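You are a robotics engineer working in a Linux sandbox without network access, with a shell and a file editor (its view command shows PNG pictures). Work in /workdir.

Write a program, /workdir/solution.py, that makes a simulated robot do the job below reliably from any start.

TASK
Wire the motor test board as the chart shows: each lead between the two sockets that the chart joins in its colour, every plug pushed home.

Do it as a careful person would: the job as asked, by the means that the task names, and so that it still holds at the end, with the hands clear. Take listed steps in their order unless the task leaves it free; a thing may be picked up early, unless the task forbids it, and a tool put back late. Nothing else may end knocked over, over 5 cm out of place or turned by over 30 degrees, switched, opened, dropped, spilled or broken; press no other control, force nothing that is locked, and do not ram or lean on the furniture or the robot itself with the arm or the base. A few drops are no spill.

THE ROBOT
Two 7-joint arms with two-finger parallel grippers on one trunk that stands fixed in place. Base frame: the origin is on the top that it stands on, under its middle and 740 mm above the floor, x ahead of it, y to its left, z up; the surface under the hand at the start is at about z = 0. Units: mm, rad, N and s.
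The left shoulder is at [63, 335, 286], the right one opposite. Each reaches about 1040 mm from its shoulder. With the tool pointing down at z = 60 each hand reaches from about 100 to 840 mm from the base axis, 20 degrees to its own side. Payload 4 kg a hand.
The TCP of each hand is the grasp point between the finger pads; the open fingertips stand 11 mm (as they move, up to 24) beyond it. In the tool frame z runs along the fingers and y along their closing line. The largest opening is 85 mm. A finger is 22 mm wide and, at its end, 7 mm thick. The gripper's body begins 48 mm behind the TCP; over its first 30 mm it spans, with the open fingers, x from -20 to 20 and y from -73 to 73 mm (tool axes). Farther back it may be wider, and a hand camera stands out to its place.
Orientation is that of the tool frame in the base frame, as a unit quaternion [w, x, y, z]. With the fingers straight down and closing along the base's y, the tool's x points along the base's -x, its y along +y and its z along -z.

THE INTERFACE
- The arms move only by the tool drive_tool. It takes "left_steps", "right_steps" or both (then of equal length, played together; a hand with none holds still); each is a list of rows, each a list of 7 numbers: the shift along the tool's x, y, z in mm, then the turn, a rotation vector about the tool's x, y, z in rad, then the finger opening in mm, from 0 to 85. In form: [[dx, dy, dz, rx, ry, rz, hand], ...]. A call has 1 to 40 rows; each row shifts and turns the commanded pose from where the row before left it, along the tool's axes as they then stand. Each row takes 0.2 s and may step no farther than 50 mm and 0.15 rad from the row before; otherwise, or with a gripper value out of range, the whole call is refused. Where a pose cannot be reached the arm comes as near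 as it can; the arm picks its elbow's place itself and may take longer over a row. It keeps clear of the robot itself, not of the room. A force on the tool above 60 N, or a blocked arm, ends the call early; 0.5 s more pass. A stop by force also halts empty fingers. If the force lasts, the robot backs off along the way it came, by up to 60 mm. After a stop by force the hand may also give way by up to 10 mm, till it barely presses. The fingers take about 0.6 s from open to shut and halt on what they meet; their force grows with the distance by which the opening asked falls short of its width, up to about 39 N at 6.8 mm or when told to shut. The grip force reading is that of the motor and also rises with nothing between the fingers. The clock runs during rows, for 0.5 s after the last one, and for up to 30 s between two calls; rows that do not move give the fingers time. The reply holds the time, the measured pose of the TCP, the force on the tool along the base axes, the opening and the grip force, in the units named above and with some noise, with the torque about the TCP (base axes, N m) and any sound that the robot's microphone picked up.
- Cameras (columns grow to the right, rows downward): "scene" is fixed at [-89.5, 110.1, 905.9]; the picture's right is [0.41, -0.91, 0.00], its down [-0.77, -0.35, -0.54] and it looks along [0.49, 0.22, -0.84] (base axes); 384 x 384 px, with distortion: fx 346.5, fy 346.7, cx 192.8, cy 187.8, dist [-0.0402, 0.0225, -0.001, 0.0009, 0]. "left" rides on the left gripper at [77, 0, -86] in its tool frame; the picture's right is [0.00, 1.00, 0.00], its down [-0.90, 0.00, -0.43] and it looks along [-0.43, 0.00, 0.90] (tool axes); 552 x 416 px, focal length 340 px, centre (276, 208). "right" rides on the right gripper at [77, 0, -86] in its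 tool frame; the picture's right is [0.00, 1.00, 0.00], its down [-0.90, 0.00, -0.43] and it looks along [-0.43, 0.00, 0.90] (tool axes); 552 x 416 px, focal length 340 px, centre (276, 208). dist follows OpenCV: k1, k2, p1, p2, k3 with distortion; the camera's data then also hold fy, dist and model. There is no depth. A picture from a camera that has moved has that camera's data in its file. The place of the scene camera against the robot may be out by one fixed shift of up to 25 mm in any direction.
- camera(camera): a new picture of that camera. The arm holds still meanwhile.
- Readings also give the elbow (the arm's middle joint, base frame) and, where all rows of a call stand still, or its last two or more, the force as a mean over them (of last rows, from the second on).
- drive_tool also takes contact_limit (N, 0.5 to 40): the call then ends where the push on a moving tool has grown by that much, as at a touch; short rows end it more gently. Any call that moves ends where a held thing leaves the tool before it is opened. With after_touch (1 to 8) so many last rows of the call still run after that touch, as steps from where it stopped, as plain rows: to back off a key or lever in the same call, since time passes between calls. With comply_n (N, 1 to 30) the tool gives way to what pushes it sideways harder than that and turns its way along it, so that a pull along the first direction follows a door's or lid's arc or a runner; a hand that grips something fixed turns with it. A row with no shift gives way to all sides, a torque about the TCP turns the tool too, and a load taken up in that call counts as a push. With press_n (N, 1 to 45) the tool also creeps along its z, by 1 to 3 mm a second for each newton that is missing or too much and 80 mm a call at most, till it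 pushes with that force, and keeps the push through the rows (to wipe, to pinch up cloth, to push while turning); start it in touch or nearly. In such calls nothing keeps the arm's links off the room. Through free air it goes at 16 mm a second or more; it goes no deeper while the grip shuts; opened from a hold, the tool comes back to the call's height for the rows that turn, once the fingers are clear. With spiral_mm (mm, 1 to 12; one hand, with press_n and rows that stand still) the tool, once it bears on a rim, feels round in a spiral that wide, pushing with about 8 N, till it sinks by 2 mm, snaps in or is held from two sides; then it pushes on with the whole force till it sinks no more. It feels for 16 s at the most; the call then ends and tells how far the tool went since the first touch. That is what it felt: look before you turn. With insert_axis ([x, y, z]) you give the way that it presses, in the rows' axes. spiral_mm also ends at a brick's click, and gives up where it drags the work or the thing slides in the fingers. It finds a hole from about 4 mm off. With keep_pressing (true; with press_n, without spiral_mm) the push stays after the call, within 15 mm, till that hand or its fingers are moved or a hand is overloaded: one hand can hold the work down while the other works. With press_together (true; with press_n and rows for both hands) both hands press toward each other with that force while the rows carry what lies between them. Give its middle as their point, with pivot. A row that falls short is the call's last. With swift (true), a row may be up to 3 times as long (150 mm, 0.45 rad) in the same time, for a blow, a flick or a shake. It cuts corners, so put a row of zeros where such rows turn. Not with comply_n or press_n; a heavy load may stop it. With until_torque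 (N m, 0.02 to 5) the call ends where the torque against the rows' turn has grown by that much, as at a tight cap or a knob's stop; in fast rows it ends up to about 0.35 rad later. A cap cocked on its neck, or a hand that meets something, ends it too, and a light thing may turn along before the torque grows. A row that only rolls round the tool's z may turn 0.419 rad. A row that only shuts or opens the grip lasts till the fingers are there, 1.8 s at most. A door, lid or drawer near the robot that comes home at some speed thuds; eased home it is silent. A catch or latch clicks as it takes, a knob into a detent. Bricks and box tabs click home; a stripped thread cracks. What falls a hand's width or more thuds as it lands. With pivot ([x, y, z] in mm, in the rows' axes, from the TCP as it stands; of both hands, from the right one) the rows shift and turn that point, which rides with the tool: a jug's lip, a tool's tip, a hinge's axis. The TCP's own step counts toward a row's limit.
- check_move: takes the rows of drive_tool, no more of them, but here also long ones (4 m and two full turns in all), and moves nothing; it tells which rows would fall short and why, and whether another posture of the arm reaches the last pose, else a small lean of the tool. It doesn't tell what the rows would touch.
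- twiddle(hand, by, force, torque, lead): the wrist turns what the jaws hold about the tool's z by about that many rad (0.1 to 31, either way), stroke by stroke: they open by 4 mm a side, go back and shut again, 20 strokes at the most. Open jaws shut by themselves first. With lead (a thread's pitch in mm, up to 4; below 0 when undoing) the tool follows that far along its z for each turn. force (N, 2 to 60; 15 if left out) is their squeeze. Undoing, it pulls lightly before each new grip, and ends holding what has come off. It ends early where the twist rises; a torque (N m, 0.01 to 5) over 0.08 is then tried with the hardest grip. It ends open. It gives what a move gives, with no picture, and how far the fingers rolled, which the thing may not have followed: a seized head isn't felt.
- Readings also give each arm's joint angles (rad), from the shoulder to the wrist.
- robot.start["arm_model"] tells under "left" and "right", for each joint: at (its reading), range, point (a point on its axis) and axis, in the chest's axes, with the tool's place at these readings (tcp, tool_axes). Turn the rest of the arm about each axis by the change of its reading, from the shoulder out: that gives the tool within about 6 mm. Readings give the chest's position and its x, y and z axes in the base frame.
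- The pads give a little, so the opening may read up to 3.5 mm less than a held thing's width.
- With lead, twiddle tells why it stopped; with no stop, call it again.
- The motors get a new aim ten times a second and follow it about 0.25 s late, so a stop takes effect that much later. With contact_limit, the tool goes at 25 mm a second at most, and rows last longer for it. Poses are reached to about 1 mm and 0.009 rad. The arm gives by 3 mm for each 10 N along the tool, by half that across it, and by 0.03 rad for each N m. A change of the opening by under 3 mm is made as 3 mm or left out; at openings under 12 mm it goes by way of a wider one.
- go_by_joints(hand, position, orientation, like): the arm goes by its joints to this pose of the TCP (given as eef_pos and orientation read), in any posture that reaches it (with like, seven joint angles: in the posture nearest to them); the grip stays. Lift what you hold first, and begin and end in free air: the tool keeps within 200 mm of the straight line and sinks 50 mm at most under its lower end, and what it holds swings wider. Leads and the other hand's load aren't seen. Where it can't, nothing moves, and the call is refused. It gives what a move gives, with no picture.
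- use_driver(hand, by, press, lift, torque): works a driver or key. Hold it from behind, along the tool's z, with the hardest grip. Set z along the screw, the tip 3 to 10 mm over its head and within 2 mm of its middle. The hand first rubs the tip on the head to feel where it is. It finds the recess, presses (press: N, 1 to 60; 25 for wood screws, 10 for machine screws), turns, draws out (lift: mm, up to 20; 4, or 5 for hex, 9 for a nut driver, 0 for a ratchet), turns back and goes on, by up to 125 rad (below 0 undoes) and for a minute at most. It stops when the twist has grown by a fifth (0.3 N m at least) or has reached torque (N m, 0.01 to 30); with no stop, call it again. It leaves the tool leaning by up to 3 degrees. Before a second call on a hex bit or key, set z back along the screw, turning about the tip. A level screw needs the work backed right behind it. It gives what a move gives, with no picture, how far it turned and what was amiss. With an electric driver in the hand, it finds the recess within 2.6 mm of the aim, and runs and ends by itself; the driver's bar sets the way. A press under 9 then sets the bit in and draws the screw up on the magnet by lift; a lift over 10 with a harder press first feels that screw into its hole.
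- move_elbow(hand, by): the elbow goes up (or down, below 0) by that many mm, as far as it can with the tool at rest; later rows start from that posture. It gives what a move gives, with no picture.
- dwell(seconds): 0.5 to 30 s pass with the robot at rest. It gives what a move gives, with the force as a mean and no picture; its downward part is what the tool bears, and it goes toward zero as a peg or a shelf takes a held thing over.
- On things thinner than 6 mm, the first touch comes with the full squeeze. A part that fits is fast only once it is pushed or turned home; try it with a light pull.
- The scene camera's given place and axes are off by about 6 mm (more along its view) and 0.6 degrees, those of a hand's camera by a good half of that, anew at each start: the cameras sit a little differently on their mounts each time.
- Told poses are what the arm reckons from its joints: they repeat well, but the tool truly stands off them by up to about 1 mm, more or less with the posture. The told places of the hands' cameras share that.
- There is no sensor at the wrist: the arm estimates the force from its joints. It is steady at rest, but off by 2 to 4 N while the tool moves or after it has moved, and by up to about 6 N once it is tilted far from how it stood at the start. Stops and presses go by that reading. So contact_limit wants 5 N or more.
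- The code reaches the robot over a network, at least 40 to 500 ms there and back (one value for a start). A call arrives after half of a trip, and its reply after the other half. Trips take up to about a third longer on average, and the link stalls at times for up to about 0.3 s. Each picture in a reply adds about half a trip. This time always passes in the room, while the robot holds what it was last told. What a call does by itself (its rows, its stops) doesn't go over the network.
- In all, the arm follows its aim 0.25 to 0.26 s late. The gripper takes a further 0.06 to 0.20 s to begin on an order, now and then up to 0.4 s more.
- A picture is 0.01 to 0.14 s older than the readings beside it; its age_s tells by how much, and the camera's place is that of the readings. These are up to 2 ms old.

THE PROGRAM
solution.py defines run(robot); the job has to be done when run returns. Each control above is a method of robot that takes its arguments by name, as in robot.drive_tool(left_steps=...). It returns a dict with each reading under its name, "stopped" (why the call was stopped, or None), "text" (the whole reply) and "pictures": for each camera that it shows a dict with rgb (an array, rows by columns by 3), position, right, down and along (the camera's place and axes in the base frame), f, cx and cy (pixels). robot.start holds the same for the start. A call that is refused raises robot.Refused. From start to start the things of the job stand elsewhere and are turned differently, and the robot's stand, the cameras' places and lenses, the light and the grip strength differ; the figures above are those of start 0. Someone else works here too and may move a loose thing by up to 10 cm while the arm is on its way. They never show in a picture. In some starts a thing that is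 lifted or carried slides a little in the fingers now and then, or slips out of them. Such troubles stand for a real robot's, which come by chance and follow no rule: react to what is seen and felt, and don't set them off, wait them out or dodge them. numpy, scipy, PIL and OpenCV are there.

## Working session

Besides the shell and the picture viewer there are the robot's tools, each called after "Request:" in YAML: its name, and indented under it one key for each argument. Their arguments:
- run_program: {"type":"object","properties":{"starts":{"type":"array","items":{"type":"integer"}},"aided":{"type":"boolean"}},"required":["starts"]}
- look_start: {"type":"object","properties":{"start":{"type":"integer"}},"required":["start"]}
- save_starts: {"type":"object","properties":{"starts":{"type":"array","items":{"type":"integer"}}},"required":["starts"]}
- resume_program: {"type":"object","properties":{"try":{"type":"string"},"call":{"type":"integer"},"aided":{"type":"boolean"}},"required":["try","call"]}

Start 0 reads:
t: 0.0
left_eef_pos: [425.3, 460.9, 293.5]
left_orientation: [0.0, 0.0, 1.0, 0.0]
left_force: [0.0, 0.0, 0.0]
left_ft_torque: [0.0, 0.0, 0.0]
left_gripper_width: 85.3
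left_gripper_force: 0.2
left_joint angles: [0.497, 0.325, 1.136, 1.691, -0.304, 1.321, -2.447]
left_elbow: [187.0, 270.8, 683.1]
right_eef_pos: [374.1, 42.1, 317.6]
right_orientation: [0.0, 0.0, 1.0, 0.001]
right_force: [0.0, 0.0, 0.0]
right_ft_torque: [0.0, 0.0, 0.0]
right_gripper_width: 85.3
right_gripper_force: 0.1
right_joint angles: [0.876, 0.428, 0.014, 1.274, -0.005, 1.438, 2.279]
right_elbow: [176.2, -199.1, 668.9]
chest position: [-0.1, 0.1, 285.9]
chest axes: [[1.0, -0.0002, 0.0], [0.0002, 1.0, 0.0], [0.0, 0.0, 1.0]]
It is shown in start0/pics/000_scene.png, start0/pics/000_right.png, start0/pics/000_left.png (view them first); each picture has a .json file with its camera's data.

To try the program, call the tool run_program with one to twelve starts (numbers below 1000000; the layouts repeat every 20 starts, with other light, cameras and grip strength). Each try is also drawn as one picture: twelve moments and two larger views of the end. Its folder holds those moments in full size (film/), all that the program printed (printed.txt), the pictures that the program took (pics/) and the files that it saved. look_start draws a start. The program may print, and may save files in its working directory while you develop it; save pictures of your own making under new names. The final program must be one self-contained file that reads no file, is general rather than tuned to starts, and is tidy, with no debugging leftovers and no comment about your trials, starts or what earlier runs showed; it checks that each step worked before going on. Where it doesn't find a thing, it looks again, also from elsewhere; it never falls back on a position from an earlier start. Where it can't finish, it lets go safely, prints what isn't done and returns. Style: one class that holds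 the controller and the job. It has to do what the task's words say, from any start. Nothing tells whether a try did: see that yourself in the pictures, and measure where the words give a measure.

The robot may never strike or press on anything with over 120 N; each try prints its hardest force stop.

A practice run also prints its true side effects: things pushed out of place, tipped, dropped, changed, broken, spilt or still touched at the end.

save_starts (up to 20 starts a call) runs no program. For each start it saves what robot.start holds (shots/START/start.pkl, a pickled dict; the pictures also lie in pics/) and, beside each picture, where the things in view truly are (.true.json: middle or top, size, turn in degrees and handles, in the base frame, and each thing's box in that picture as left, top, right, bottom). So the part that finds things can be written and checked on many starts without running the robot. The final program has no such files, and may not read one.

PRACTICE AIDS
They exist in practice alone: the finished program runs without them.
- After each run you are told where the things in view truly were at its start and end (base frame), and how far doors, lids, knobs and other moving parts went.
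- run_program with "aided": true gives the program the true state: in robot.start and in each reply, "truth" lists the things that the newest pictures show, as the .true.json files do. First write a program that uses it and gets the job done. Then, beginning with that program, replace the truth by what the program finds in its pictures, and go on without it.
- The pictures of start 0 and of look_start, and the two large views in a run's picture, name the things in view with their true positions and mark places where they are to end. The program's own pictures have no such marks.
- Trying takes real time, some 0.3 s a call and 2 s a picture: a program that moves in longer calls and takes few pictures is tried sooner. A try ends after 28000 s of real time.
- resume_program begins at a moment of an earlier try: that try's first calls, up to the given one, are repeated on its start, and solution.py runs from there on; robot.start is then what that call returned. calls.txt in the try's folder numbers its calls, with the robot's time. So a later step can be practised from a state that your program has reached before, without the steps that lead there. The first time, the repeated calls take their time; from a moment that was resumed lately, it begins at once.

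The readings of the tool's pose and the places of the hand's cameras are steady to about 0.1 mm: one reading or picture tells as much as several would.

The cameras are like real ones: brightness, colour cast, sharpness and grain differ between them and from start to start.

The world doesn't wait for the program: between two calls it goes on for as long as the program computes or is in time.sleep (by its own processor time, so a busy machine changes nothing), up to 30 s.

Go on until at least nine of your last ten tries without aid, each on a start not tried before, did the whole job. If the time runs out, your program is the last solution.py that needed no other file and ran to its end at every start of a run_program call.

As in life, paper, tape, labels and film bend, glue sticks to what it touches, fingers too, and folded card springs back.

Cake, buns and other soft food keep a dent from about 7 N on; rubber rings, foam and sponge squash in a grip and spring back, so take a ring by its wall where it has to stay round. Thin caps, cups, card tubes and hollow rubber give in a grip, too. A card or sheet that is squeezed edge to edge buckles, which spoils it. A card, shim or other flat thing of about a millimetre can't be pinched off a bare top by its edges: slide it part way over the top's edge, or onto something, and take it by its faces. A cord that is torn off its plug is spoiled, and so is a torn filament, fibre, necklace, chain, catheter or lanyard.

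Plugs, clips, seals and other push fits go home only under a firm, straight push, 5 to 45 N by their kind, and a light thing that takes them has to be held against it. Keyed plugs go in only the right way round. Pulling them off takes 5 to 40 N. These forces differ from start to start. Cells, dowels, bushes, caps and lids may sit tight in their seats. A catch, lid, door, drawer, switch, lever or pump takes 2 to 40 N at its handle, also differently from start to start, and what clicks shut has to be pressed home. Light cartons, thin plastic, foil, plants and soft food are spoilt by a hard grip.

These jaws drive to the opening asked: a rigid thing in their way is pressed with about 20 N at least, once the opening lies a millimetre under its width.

```bash
cd /workdir; ls -laR . | head -50; cat start0/pics/*.json; nproc; free -g
```

```text
.:
total 16
drwxr-xr-x  4 agent agent 4096 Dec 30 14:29 .
drwxr-xr-x 22 root  root  4096 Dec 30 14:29 ..
drwxr-xr-x  2 agent agent 4096 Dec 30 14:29 pics
drwxr-xr-x  3 agent agent 4096 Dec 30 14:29 start0

./pics:
total 8
drwxr-xr-x 2 agent agent 4096 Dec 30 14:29 .
drwxr-xr-x 4 agent agent 4096 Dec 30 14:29 ..

./start0:
total 12
drwxr-xr-x 3 agent agent 4096 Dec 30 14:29 .
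drwxr-xr-x 4 agent agent 4096 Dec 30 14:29 ..
drwxr-xr-x 2 agent agent 4096 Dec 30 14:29 pics

./start0/pics:
total 964
drwxr-xr-x 2 agent agent   4096 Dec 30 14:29 .
drwxr-xr-x 3 agent agent   4096 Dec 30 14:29 ..
-rw-r--r-- 1 agent agent    194 Jan  1  1970 000_left.json
-rw-r--r-- 1 agent agent 344692 Jan  1  1970 000_left.png
-rw-r--r-- 1 agent agent    187 Jan  1  1970 000_right.json
-rw-r--r-- 1 agent agent 363854 Jan  1  1970 000_right.png
-rw-r--r-- 1 agent agent    272 Jan  1  1970 000_scene.json
-rw-r--r-- 1 agent agent 251386 Jan  1  1970 000_scene.png
{"position": [347.6, 460.6, 379.4], "right": [0.0009, 1.0, -0.0002], "down": [0.9032, -0.0007, 0.4291], "along": [0.4291, -0.0006, -0.9032], "f": 339.5, "cx": 276.0, "cy": 208.0, "age_s": 0.046}{"position": [298.0, 41.8, 403.8], "right": [0.001, 1.0, 0.0006], "down": [0.9028, -0.0012, 0.4302], "along": [0.4302, 0.0, -0.9028], "f": 339.5, "cx": 276.0, "cy": 208.0, "age_s": 0.044}{"position": [-89.5, 110.1, 905.9], "right": [0.4109, -0.9117, 0.0], "down": [-0.7676, -0.3459, -0.5396], "along": [0.492, 0.2217, -0.8419], "f": 346.5, "cx": 192.8, "cy": 187.8, "fy": 346.7, "dist": [-0.0402, 0.0225, -0.001, 0.0009, 0], "model": "radial", "age_s": 0.106}2
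               total        used        free      shared  buff/cache   available
Mem:               3           0           3           0           0           3
Swap:              0           0           0
```

View /workdir/start0/pics/000_scene.png

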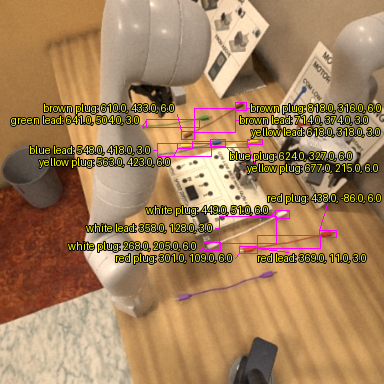

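View /workdir/start0/pics/000_right.png

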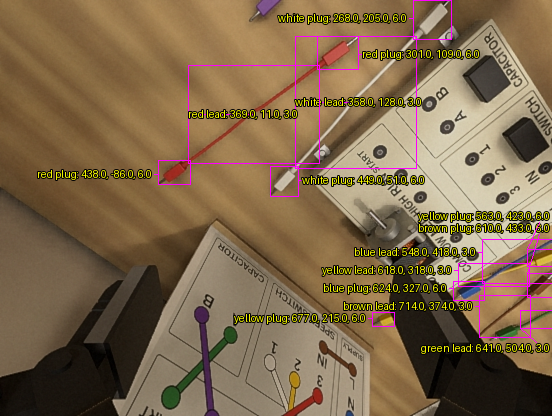

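View /workdir/start0/pics/000_left.png

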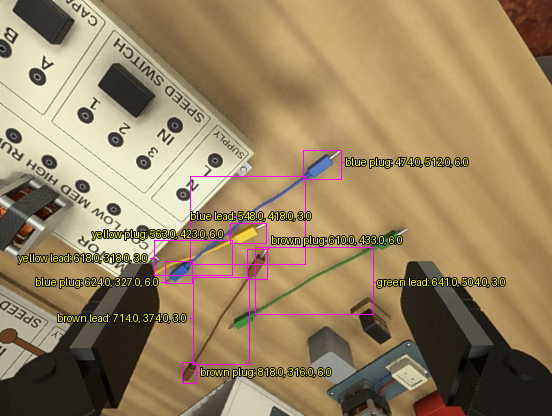

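Request:
save_starts:
  starts: [0,1,2,3,4,5,6,7,8,9,10,11,12,13,14,15,16,17,18,19]

```text
shots/0: start.pkl, pics/000_scene.true.json, pics/000_right.true.json, pics/000_left.true.json
shots/1: start.pkl, pics/000_scene.true.json, pics/000_right.true.json, pics/000_left.true.json
shots/2: start.pkl, pics/000_scene.true.json, pics/000_right.true.json, pics/000_left.true.json
shots/3: start.pkl, pics/000_scene.true.json, pics/000_right.true.json, pics/000_left.true.json
shots/4: start.pkl, pics/000_scene.true.json, pics/000_right.true.json, pics/000_left.true.json
shots/5: start.pkl, pics/000_scene.true.json, pics/000_right.true.json, pics/000_left.true.json
shots/6: start.pkl, pics/000_scene.true.json, pics/000_right.true.json, pics/000_left.true.json
shots/7: start.pkl, pics/000_scene.true.json, pics/000_right.true.json, pics/000_left.true.json
shots/8: start.pkl, pics/000_scene.true.json, pics/000_right.true.json, pics/000_left.true.json
shots/9: start.pkl, pics/000_scene.true.json, pics/000_right.true.json, pics/000_left.true.json
shots/10: start.pkl, pics/000_scene.true.json, pics/000_right.true.json, pics/000_left.true.json
shots/11: start.pkl, pics/000_scene.true.json, pics/000_right.true.json, pics/000_left.true.json
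shots/12: start.pkl, pics/000_scene.true.json, pics/000_right.true.json, pics/000_left.true.json
shots/13: start.pkl, pics/000_scene.true.json, pics/000_right.true.json, pics/000_left.true.json
shots/14: start.pkl, pics/000_scene.true.json, pics/000_right.true.json, pics/000_left.true.json
shots/15: start.pkl, pics/000_scene.true.json, pics/000_right.true.json, pics/000_left.true.json
shots/16: start.pkl, pics/000_scene.true.json, pics/000_right.true.json, pics/000_left.true.json
shots/17: start.pkl, pics/000_scene.true.json, pics/000_right.true.json, pics/000_left.true.json
shots/18: start.pkl, pics/000_scene.true.json, pics/000_right.true.json, pics/000_left.true.json
shots/19: start.pkl, pics/000_scene.true.json, pics/000_right.true.json, pics/000_left.true.json
```

Request:
look_start:
  start: 1

```text
t: 0.0
left_eef_pos: [429.3, 542.3, 376.6]
left_orientation: [0.001, -0.001, 1.0, 0.0]
left_force: [0.0, 0.0, 0.0]
left_ft_torque: [0.0, 0.0, 0.0]
left_gripper_width: 85.1
left_gripper_force: 0.2
left_joint angles: [-0.047, 0.295, 0.682, 1.339, -0.185, 1.571, -2.433]
left_elbow: [185.9, 342.9, 687.0]
right_eef_pos: [376.4, 3.1, 348.2]
right_orientation: [0.0, 0.001, 1.0, 0.0]
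right_force: [0.0, 0.0, 0.0]
right_ft_torque: [0.0, 0.0, 0.0]
right_gripper_width: 85.1
right_gripper_force: 0.0
right_joint angles: [0.819, 0.353, 0.016, 1.29, -0.005, 1.497, 2.337]
right_elbow: [163.0, -228.0, 681.1]
chest position: [-0.1, 0.2, 285.9]
chest axes: [[1.0, -0.0002, 0.0], [0.0002, 1.0, 0.0], [0.0, 0.0, 1.0]]
pictures: runs/002_start1/pics/000_scene.png, runs/002_start1/pics/000_right.png, runs/002_start1/pics/000_left.png
```

```bash
cd /workdir; ls -R shots/0; for f in shots/0/pics/*.true.json; do echo $f; cat $f; echo; done; python3 -c "
import pickle
d=pickle.load(open('shots/0/start.pkl','rb'))
for k,v in d.items():
    if k=='pictures':
        for c,p in v.items(): print(c,{a:(b if a!='rgb' else b.shape) for a,b in p.items()})
    else: print(k,v)
"; python3 -c "import cv2,scipy,numpy,PIL,sys;print(cv2.__version__,scipy.__version__,numpy.__version__,PIL.__version__,sys.version)"; pip list 2>/dev/null
```

```text
shots/0:
pics
start.pkl

shots/0/pics:
000_left.json
000_left.png
000_left.true.json
000_right.json
000_right.png
000_right.true.json
000_scene.json
000_scene.png
000_scene.true.json
shots/0/pics/000_left.true.json
{"time_s": 0.0, "things": [{"name": "blue lead", "centre": [548.0, 418.0, 3.0], "corners": [[489.0, 494.0, 6.0], [609.0, 344.0, 6.0], [609.0, 344.0, 6.0], [489.0, 494.0, 6.0]], "top_z": 6.0, "box": [190, 176, 305, 264]}, {"name": "blue plug", "centre": [474.0, 512.0, 6.0], "size": [12.0, 12.0, 50.0], "yaw": 39.0, "tilt": 90, "foot_top_z": [0.0, 12.0], "box": [303, 150, 341, 179]}, {"name": "blue plug", "centre": [624.0, 327.0, 6.0], "size": [12.0, 12.0, 50.0], "yaw": 41.0, "tilt": 90, "foot_top_z": [0.0, 12.0], "box": [165, 261, 192, 283]}, {"name": "brown lead", "centre": [714.0, 374.0, 3.0], "corners": [[630.0, 422.0, 6.0], [630.0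, 422.0, 6.0], [798.0, 328.0, 6.0], [798.0, 328.0, 6.0]], "top_z": 6.0, "box": [193, 277, 249, 364]}, {"name": "brown plug", "centre": [610.0, 433.0, 6.0], "size": [12.0, 12.0, 50.0], "yaw": 61.0, "tilt": 90, "foot_top_z": [0.0, 12.0], "box": [247, 249, 267, 279]}, {"name": "brown plug", "centre": [818.0, 316.0, 6.0], "size": [12.0, 12.0, 50.0], "yaw": 61.0, "tilt": 90, "foot_top_z": [0.0, 12.0], "box": [182, 362, 196, 383]}, {"name": "white lead", "centre": [358.0, 128.0, 3.0], "corners": [[286.0, 191.0, 6.0], [286.0, 191.0, 6.0], [432.0, 66.0, 6.0], [432.0, 66.0, 6.0]], "top_z": 6.0}, {"name": "white plug", "centre": [268.0, 205.0, 6.0], "size": [12.0, 12.0, 50.0], "yaw": 50.0, "tilt": 90, "foot_top_z": [0.0, 12.0]}, {"name": "white plug", "centre": [449.0, 51.0, 6.0], "size": [12.0, 12.0, 50.0], "yaw": 50.0, "tilt": 90, "foot_top_z": [0.0, 12.0]}, {"name": "yellow lead", "centre": [618.0, 318.0, 3.0], "corners": [[574.0, 403.0, 6.0], [666.0, 235.0, 6.0], [666.0, 235.0, 6.0], [574.0, 403.0, 6.0]], "top_z": 6.0, "box": [154, 240, 232, 275]}, {"name": "yellow plug", "centre": [563.0, 423.0, 6.0], "size": [12.0, 12.0, 50.0], "yaw": 29.0, "tilt": 90, "foot_top_z": [0.0, 12.0], "box": [230, 223, 266, 243]}, {"name": "yellow plug", "centre": [677.0, 215.0, 6.0], "size": [12.0, 12.0, 50.0], "yaw": 30.0, "tilt": 90, "foot_top_z": [0.0, 12.0]}, {"name": "red lead", "centre": [369.0, 11.0, 3.0], "corners": [[314.0, 90.0, 6.0], [425.0, -67.0, 6.0], [425.0, -67.0, 6.0], [314.0, 90.0, 6.0]], "top_z": 6.0}, {"name": "red plug", "centre": [301.0, 109.0, 6.0], "size": [12.0, 12.0, 50.0], "yaw": 35.0, "tilt": 90, "foot_top_z": [0.0, 12.0]}, {"name": "red plug", "centre": [438.0, -86.0, 6.0], "size": [12.0, 12.0, 50.0], "yaw": 35.0, "tilt": 90, "foot_top_z": [0.0, 12.0]}, {"name": "green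 lead", "centre": [641.0, 504.0, 3.0], "corners": [[587.0, 583.0, 6.0], [697.0, 426.0, 6.0], [697.0, 426.0, 6.0], [587.0, 583.0, 6.0]], "top_z": 6.0, "box": [255, 247, 373, 314]}]}
shots/0/pics/000_right.true.json
{"time_s": 0.0, "things": [{"name": "blue lead", "centre": [548.0, 418.0, 3.0], "corners": [[489.0, 494.0, 6.0], [609.0, 344.0, 6.0], [609.0, 344.0, 6.0], [489.0, 494.0, 6.0]], "top_z": 6.0, "box": [482, 239, 552, 283]}, {"name": "blue plug", "centre": [474.0, 512.0, 6.0], "size": [12.0, 12.0, 50.0], "yaw": 39.0, "tilt": 90, "foot_top_z": [0.0, 12.0]}, {"name": "blue plug", "centre": [624.0, 327.0, 6.0], "size": [12.0, 12.0, 50.0], "yaw": 41.0, "tilt": 90, "foot_top_z": [0.0, 12.0], "box": [453, 281, 484, 300]}, {"name": "brown lead", "centre": [714.0, 374.0, 3.0], "corners": [[630.0, 422.0, 6.0], [630.0, 422.0, 6.0], [798.0, 328.0, 6.0], [798.0, 328.0, 6.0]], "top_z": 6.0, "box": [479, 295, 530, 337]}, {"name": "brown plug", "centre": [610.0, 433.0, 6.0], "size": [12.0, 12.0, 50.0], "yaw": 61.0, "tilt": 90, "foot_top_z": [0.0, 12.0], "box": [527, 273, 552, 297]}, {"name": "brown plug", "centre": [818.0, 316.0, 6.0], "size": [12.0, 12.0, 50.0], "yaw": 61.0, "tilt": 90, "foot_top_z": [0.0, 12.0]}, {"name": "white lead", "centre": [358.0, 128.0, 3.0], "corners": [[286.0, 191.0, 6.0], [286.0, 191.0, 6.0], [432.0, 66.0, 6.0], [432.0, 66.0, 6.0]], "top_z": 6.0, "box": [295, 36, 416, 168]}, {"name": "white plug", "centre": [268.0, 205.0, 6.0], "size": [12.0, 12.0, 50.0], "yaw": 50.0, "tilt": 90, "foot_top_z": [0.0, 12.0], "box": [413, 0, 451, 39]}, {"name": "white plug", "centre": [449.0, 51.0, 6.0], "size": [12.0, 12.0, 50.0], "yaw": 50.0, "tilt": 90, "foot_top_z": [0.0, 12.0], "box": [270, 166, 298, 196]}, {"name": "yellow lead", "centre": [618.0, 318.0, 3.0], "corners":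 [[574.0, 403.0, 6.0], [666.0, 235.0, 6.0], [666.0, 235.0, 6.0], [574.0, 403.0, 6.0]], "top_z": 6.0, "box": [458, 263, 529, 286]}, {"name": "yellow plug", "centre": [563.0, 423.0, 6.0], "size": [12.0, 12.0, 50.0], "yaw": 29.0, "tilt": 90, "foot_top_z": [0.0, 12.0], "box": [527, 249, 552, 266]}, {"name": "yellow plug", "centre": [677.0, 215.0, 6.0], "size": [12.0, 12.0, 50.0], "yaw": 30.0, "tilt": 90, "foot_top_z": [0.0, 12.0], "box": [372, 312, 394, 326]}, {"name": "red lead", "centre": [369.0, 11.0, 3.0], "corners": [[314.0, 90.0, 6.0], [425.0, -67.0, 6.0], [425.0, -67.0, 6.0], [314.0, 90.0, 6.0]], "top_z": 6.0, "box": [188, 65, 319, 163]}, {"name": "red plug", "centre": [301.0, 109.0, 6.0], "size": [12.0, 12.0, 50.0], "yaw": 35.0, "tilt": 90, "foot_top_z": [0.0, 12.0], "box": [317, 36, 358, 69]}, {"name": "red plug", "centre": [438.0, -86.0, 6.0], "size": [12.0, 12.0, 50.0], "yaw": 35.0, "tilt": 90, "foot_top_z": [0.0, 12.0], "box": [158, 160, 190, 184]}, {"name": "green lead", "centre": [641.0, 504.0, 3.0], "corners": [[587.0, 583.0, 6.0], [697.0, 426.0, 6.0], [697.0, 426.0, 6.0], [587.0, 583.0, 6.0]], "top_z": 6.0, "box": [520, 310, 552, 328]}]}
shots/0/pics/000_scene.true.json
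{"time_s": 0.0, "things": [{"name": "blue lead", "centre": [548.0, 418.0, 3.0], "corners": [[489.0, 494.0, 6.0], [609.0, 344.0, 6.0], [609.0, 344.0, 6.0], [489.0, 494.0, 6.0]], "top_z": 6.0, "box": [157, 143, 211, 156]}, {"name": "blue plug", "centre": [474.0, 512.0, 6.0], "size": [12.0, 12.0, 50.0], "yaw": 39.0, "tilt": 90, "foot_top_z": [0.0, 12.0]}, {"name": "blue plug", "centre": [624.0, 327.0, 6.0], "size": [12.0, 12.0, 50.0], "yaw": 41.0, "tilt": 90, "foot_top_z": [0.0, 12.0], "box": [210, 139, 225, 146]}, {"name": "brown lead", "centre": [714.0, 374.0, 3.0], "corners": [[630.0, 422.0, 6.0], [630.0, 422.0, 6.0], [798.0, 328.0, 6.0], [798.0, 328.0, 6.0]], "top_z": 6.0, "box": [194, 108, 235, 132]}, {"name": "brown plug", "centre": [610.0, 433.0, 6.0], "size": [12.0, 12.0, 50.0], "yaw": 61.0, "tilt": 90, "foot_top_z": [0.0, 12.0], "box": [181, 131, 194, 139]}, {"name": "brown plug", "centre": [818.0, 316.0, 6.0], "size": [12.0, 12.0, 50.0], "yaw": 61.0, "tilt": 90, "foot_top_z": [0.0, 12.0], "box": [235, 102, 246, 110]}, {"name": "white lead", "centre": [358.0, 128.0, 3.0], "corners": [[286.0, 191.0, 6.0], [286.0, 191.0, 6.0], [432.0, 66.0, 6.0], [432.0, 66.0, 6.0]], "top_z": 6.0, "box": [219, 216, 276, 243]}, {"name": "white plug", "centre": [268.0, 205.0, 6.0], "size": [12.0, 12.0, 50.0], "yaw": 50.0, "tilt": 90, "foot_top_z": [0.0, 12.0], "box": [203, 242, 220, 250]}, {"name": "white plug", "centre": [449.0, 51.0, 6.0], "size": [12.0, 12.0, 50.0], "yaw": 50.0, "tilt": 90, "foot_top_z": [0.0, 12.0], "box": [275, 210, 289, 218]}, {"name": "yellow lead", "centre": [618.0, 318.0, 3.0], "corners": [[574.0, 403.0, 6.0], [666.0, 235.0, 6.0], [666.0, 235.0, 6.0], [574.0, 403.0, 6.0]], "top_z": 6.0, "box": [192, 141, 247, 147]}, {"name": "yellow plug", "centre": [563.0, 423.0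, 6.0], "size": [12.0, 12.0, 50.0], "yaw": 29.0, "tilt": 90, "foot_top_z": [0.0, 12.0], "box": [177, 143, 192, 148]}, {"name": "yellow plug", "centre": [677.0, 215.0, 6.0], "size": [12.0, 12.0, 50.0], "yaw": 30.0, "tilt": 90, "foot_top_z": [0.0, 12.0], "box": [247, 139, 262, 144]}, {"name": "red lead", "centre": [369.0, 11.0, 3.0], "corners": [[314.0, 90.0, 6.0], [425.0, -67.0, 6.0], [425.0, -67.0, 6.0], [314.0, 90.0, 6.0]], "top_z": 6.0, "box": [257, 235, 320, 248]}, {"name": "red plug", "centre": [301.0, 109.0, 6.0], "size": [12.0, 12.0, 50.0], "yaw": 35.0, "tilt": 90, "foot_top_z": [0.0, 12.0], "box": [239, 246, 257, 253]}, {"name": "red plug", "centre": [438.0, -86.0, 6.0], "size": [12.0, 12.0, 50.0], "yaw": 35.0, "tilt": 90, "foot_top_z": [0.0, 12.0], "box": [319, 230, 336, 237]}, {"name": "green lead", "centre": [641.0, 504.0, 3.0], "corners": [[587.0, 583.0, 6.0], [697.0, 426.0, 6.0], [697.0, 426.0, 6.0], [587.0, 583.0, 6.0]], "top_z": 6.0, "box": [146, 119, 199, 127]}]}
stopped None
text t: 0.0
left_eef_pos: [425.3, 460.9, 293.5]
left_orientation: [0.0, 0.0, 1.0, 0.0]
left_force: [0.0, 0.0, 0.0]
left_ft_torque: [0.0, 0.0, 0.0]
left_gripper_width: 85.3
left_gripper_force: 0.2
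left_joint angles: [0.497, 0.325, 1.136, 1.691, -0.304, 1.321, -2.447]
left_elbow: [187.0, 270.8, 683.1]
right_eef_pos: [374.1, 42.1, 317.6]
right_orientation: [0.0, 0.0, 1.0, 0.001]
right_force: [0.0, 0.0, 0.0]
right_ft_torque: [0.0, 0.0, 0.0]
right_gripper_width: 85.3
right_gripper_force: 0.1
right_joint angles: [0.876, 0.428, 0.014, 1.274, -0.005, 1.438, 2.279]
right_elbow: [176.2, -199.1, 668.9]
chest position: [-0.1, 0.1, 285.9]
chest axes: [[1.0, -0.0002, 0.0], [0.0002, 1.0, 0.0], [0.0, 0.0, 1.0]]
t 0.0
left_eef_pos [425.3, 460.9, 293.5]
left_orientation [0.0, 0.0, 1.0, 0.0]
left_force [0.0, 0.0, 0.0]
left_ft_torque [0.0, 0.0, 0.0]
left_gripper_width 85.3
left_gripper_force 0.2
left_joint angles [0.497, 0.325, 1.136, 1.691, -0.304, 1.321, -2.447]
left_elbow [187.0, 270.8, 683.1]
right_eef_pos [374.1, 42.1, 317.6]
right_orientation [0.0, 0.0, 1.0, 0.001]
right_force [0.0, 0.0, 0.0]
right_ft_torque [0.0, 0.0, 0.0]
right_gripper_width 85.3
right_gripper_force 0.1
right_joint angles [0.876, 0.428, 0.014, 1.274, -0.005, 1.438, 2.279]
right_elbow [176.2, -199.1, 668.9]
chest position [-0.1, 0.1, 285.9]
chest axes [[1.0, -0.0002, 0.0], [0.0002, 1.0, 0.0], [0.0, 0.0, 1.0]]
scene {'position': array([-89.5, 110.1, 905.9]), 'right': array([ 0.4109, -0.9117,  0.    ]), 'down': array([-0.7676, -0.3459, -0.5396]), 'along': array([ 0.492 ,  0.2217, -0.8419]), 'f': 346.5, 'cx': 192.8, 'cy': 187.8, 'fy': 346.7, 'dist': array([-0.0402,  0.0225, -0.001 ,  0.0009,  0.    ]), 'model': 'radial', 'age_s': 0.106, 'rgb': (384, 384, 3)}
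right {'position': array([298. ,  41.8, 403.8]), 'right': array([1.e-03, 1.e+00, 6.e-04]), 'down': array([ 0.9028, -0.0012,  0.4302]), 'along': array([ 0.4302,  0.    , -0.9028]), 'f': 339.5, 'cx': 276.0, 'cy': 208.0, 'age_s': 0.044, 'rgb': (416, 552, 3)}
left {'position': array([347.6, 460.6, 379.4]), 'right': array([ 9.e-04,  1.e+00, -2.e-04]), 'down': array([ 9.032e-01, -7.000e-04,  4.291e-01]), 'along': array([ 4.291e-01, -6.000e-04, -9.032e-01]), 'f': 339.5, 'cx': 276.0, 'cy': 208.0, 'age_s': 0.046, 'rgb': (416, 552, 3)}
arm_model {'left': {'at': [0.49777, 0.3255, 1.13603, 1.69105, -0.30351, 1.32087, -2.4466], 'range': [[-3.05433, 3.05433], [-2.19911, 2.19911], [-3.05433, 3.05433], [0.03491, 2.53073], [-3.05433, 3.05433], [-2.04204, 2.04204], [-3.05433, 3.05433]], 'point': [[60.0, 330.0, -128.3], [62.6, 334.7, 0.0], [124.7, 308.2, 199.4], [187.3, 271.1, 396.9], [346.0, 395.4, 343.5], [425.0, 461.0, 317.3], [425.0, 460.9, 149.8]], 'axis': [[0.0, 0.0, -1.0], [0.4774, 0.8787, 0.0], [0.2809, -0.1526, 0.9475], [-0.554, 0.7804, 0.29], [0.7444, 0.6203, -0.2474], [-0.6401, 0.7683, 0.0004], [-0.0003, 0.0003, -1.0]], 'slides': [False, False, False, False, False, False, False], 'tcp': [425.0, 461.0, 7.8], 'tool_axes': [[-1.0, 0.0004, 0.0003], [0.0004, 1.0, 0.0003], [-0.0003, 0.0003, -1.0]]}, 'right': {'at': [0.87581, 0.42848, 0.01414, 1.27409, -0.00611, 1.43815, 2.27923], 'range': [[-3.05433, 3.05433], [-2.19911, 2.19911], [-3.05433, 3.05433], [0.03491, 2.53073], [-3.05433, 3.05433], [-2.04204, 2.04204], [-3.05433, 3.05433]], 'point': [[60.0, -330.0, -128.3], [64.1, -333.4, 0.0], [125.0, -270.4, 191.4], [176.1, -199.1, 382.7], [305.8, -38.1, 355.3], [374.0, 41.7, 341.4], [373.9, 42.0, 174.0]], 'axis': [[0.0, 0.0, 1.0], [-0.768, 0.6404, 0.0], [-0.2661, -0.3191, -0.9096], [-0.7597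, 0.6502, -0.0058], [-0.6452, -0.7527, 0.1313], [-0.7592, 0.6508, 0.0002], [-0.0006, -0.0009, 1.0]], 'slides': [False, False, False, False, False, False, False], 'tcp': [374.0, 42.1, 31.9], 'tool_axes': [[-1.0, 0.0002, -0.0006], [0.0002, 1.0, 0.0009], [0.0006, 0.0009, -1.0]]}}
4.12.0 1.16.1 2.3.5 12.3.0 3.13.15 (main, Aug  5 2026, 12:25:43) [GCC 15.3.0]
```

```bash
cd /workdir; mkdir -p view; cat > mont.py <<'E'
import sys,cv2,numpy as np,pickle
def load(s): return pickle.load(open(f'shots/{s}/start.pkl','rb'))
for g in range(5):
    rows=[]
    for s in range(g*4,g*4+4):
        d=load(s)
        ims=[d['pictures'][c]['rgb'] for c in ('scene','left','right')]
        ims[0]=cv2.resize(ims[0],(416,416),interpolation=cv2.INTER_CUBIC)
        r=np.hstack(ims).copy()
        cv2.putText(r,str(s),(5,25),0,1,(255,255,0),2)
        rows.append(r)
    cv2.imwrite(f'view/m{g}.png',np.vstack(rows)[:,:,::-1])
E
python3 mont.py
```

```text
(no output)
```

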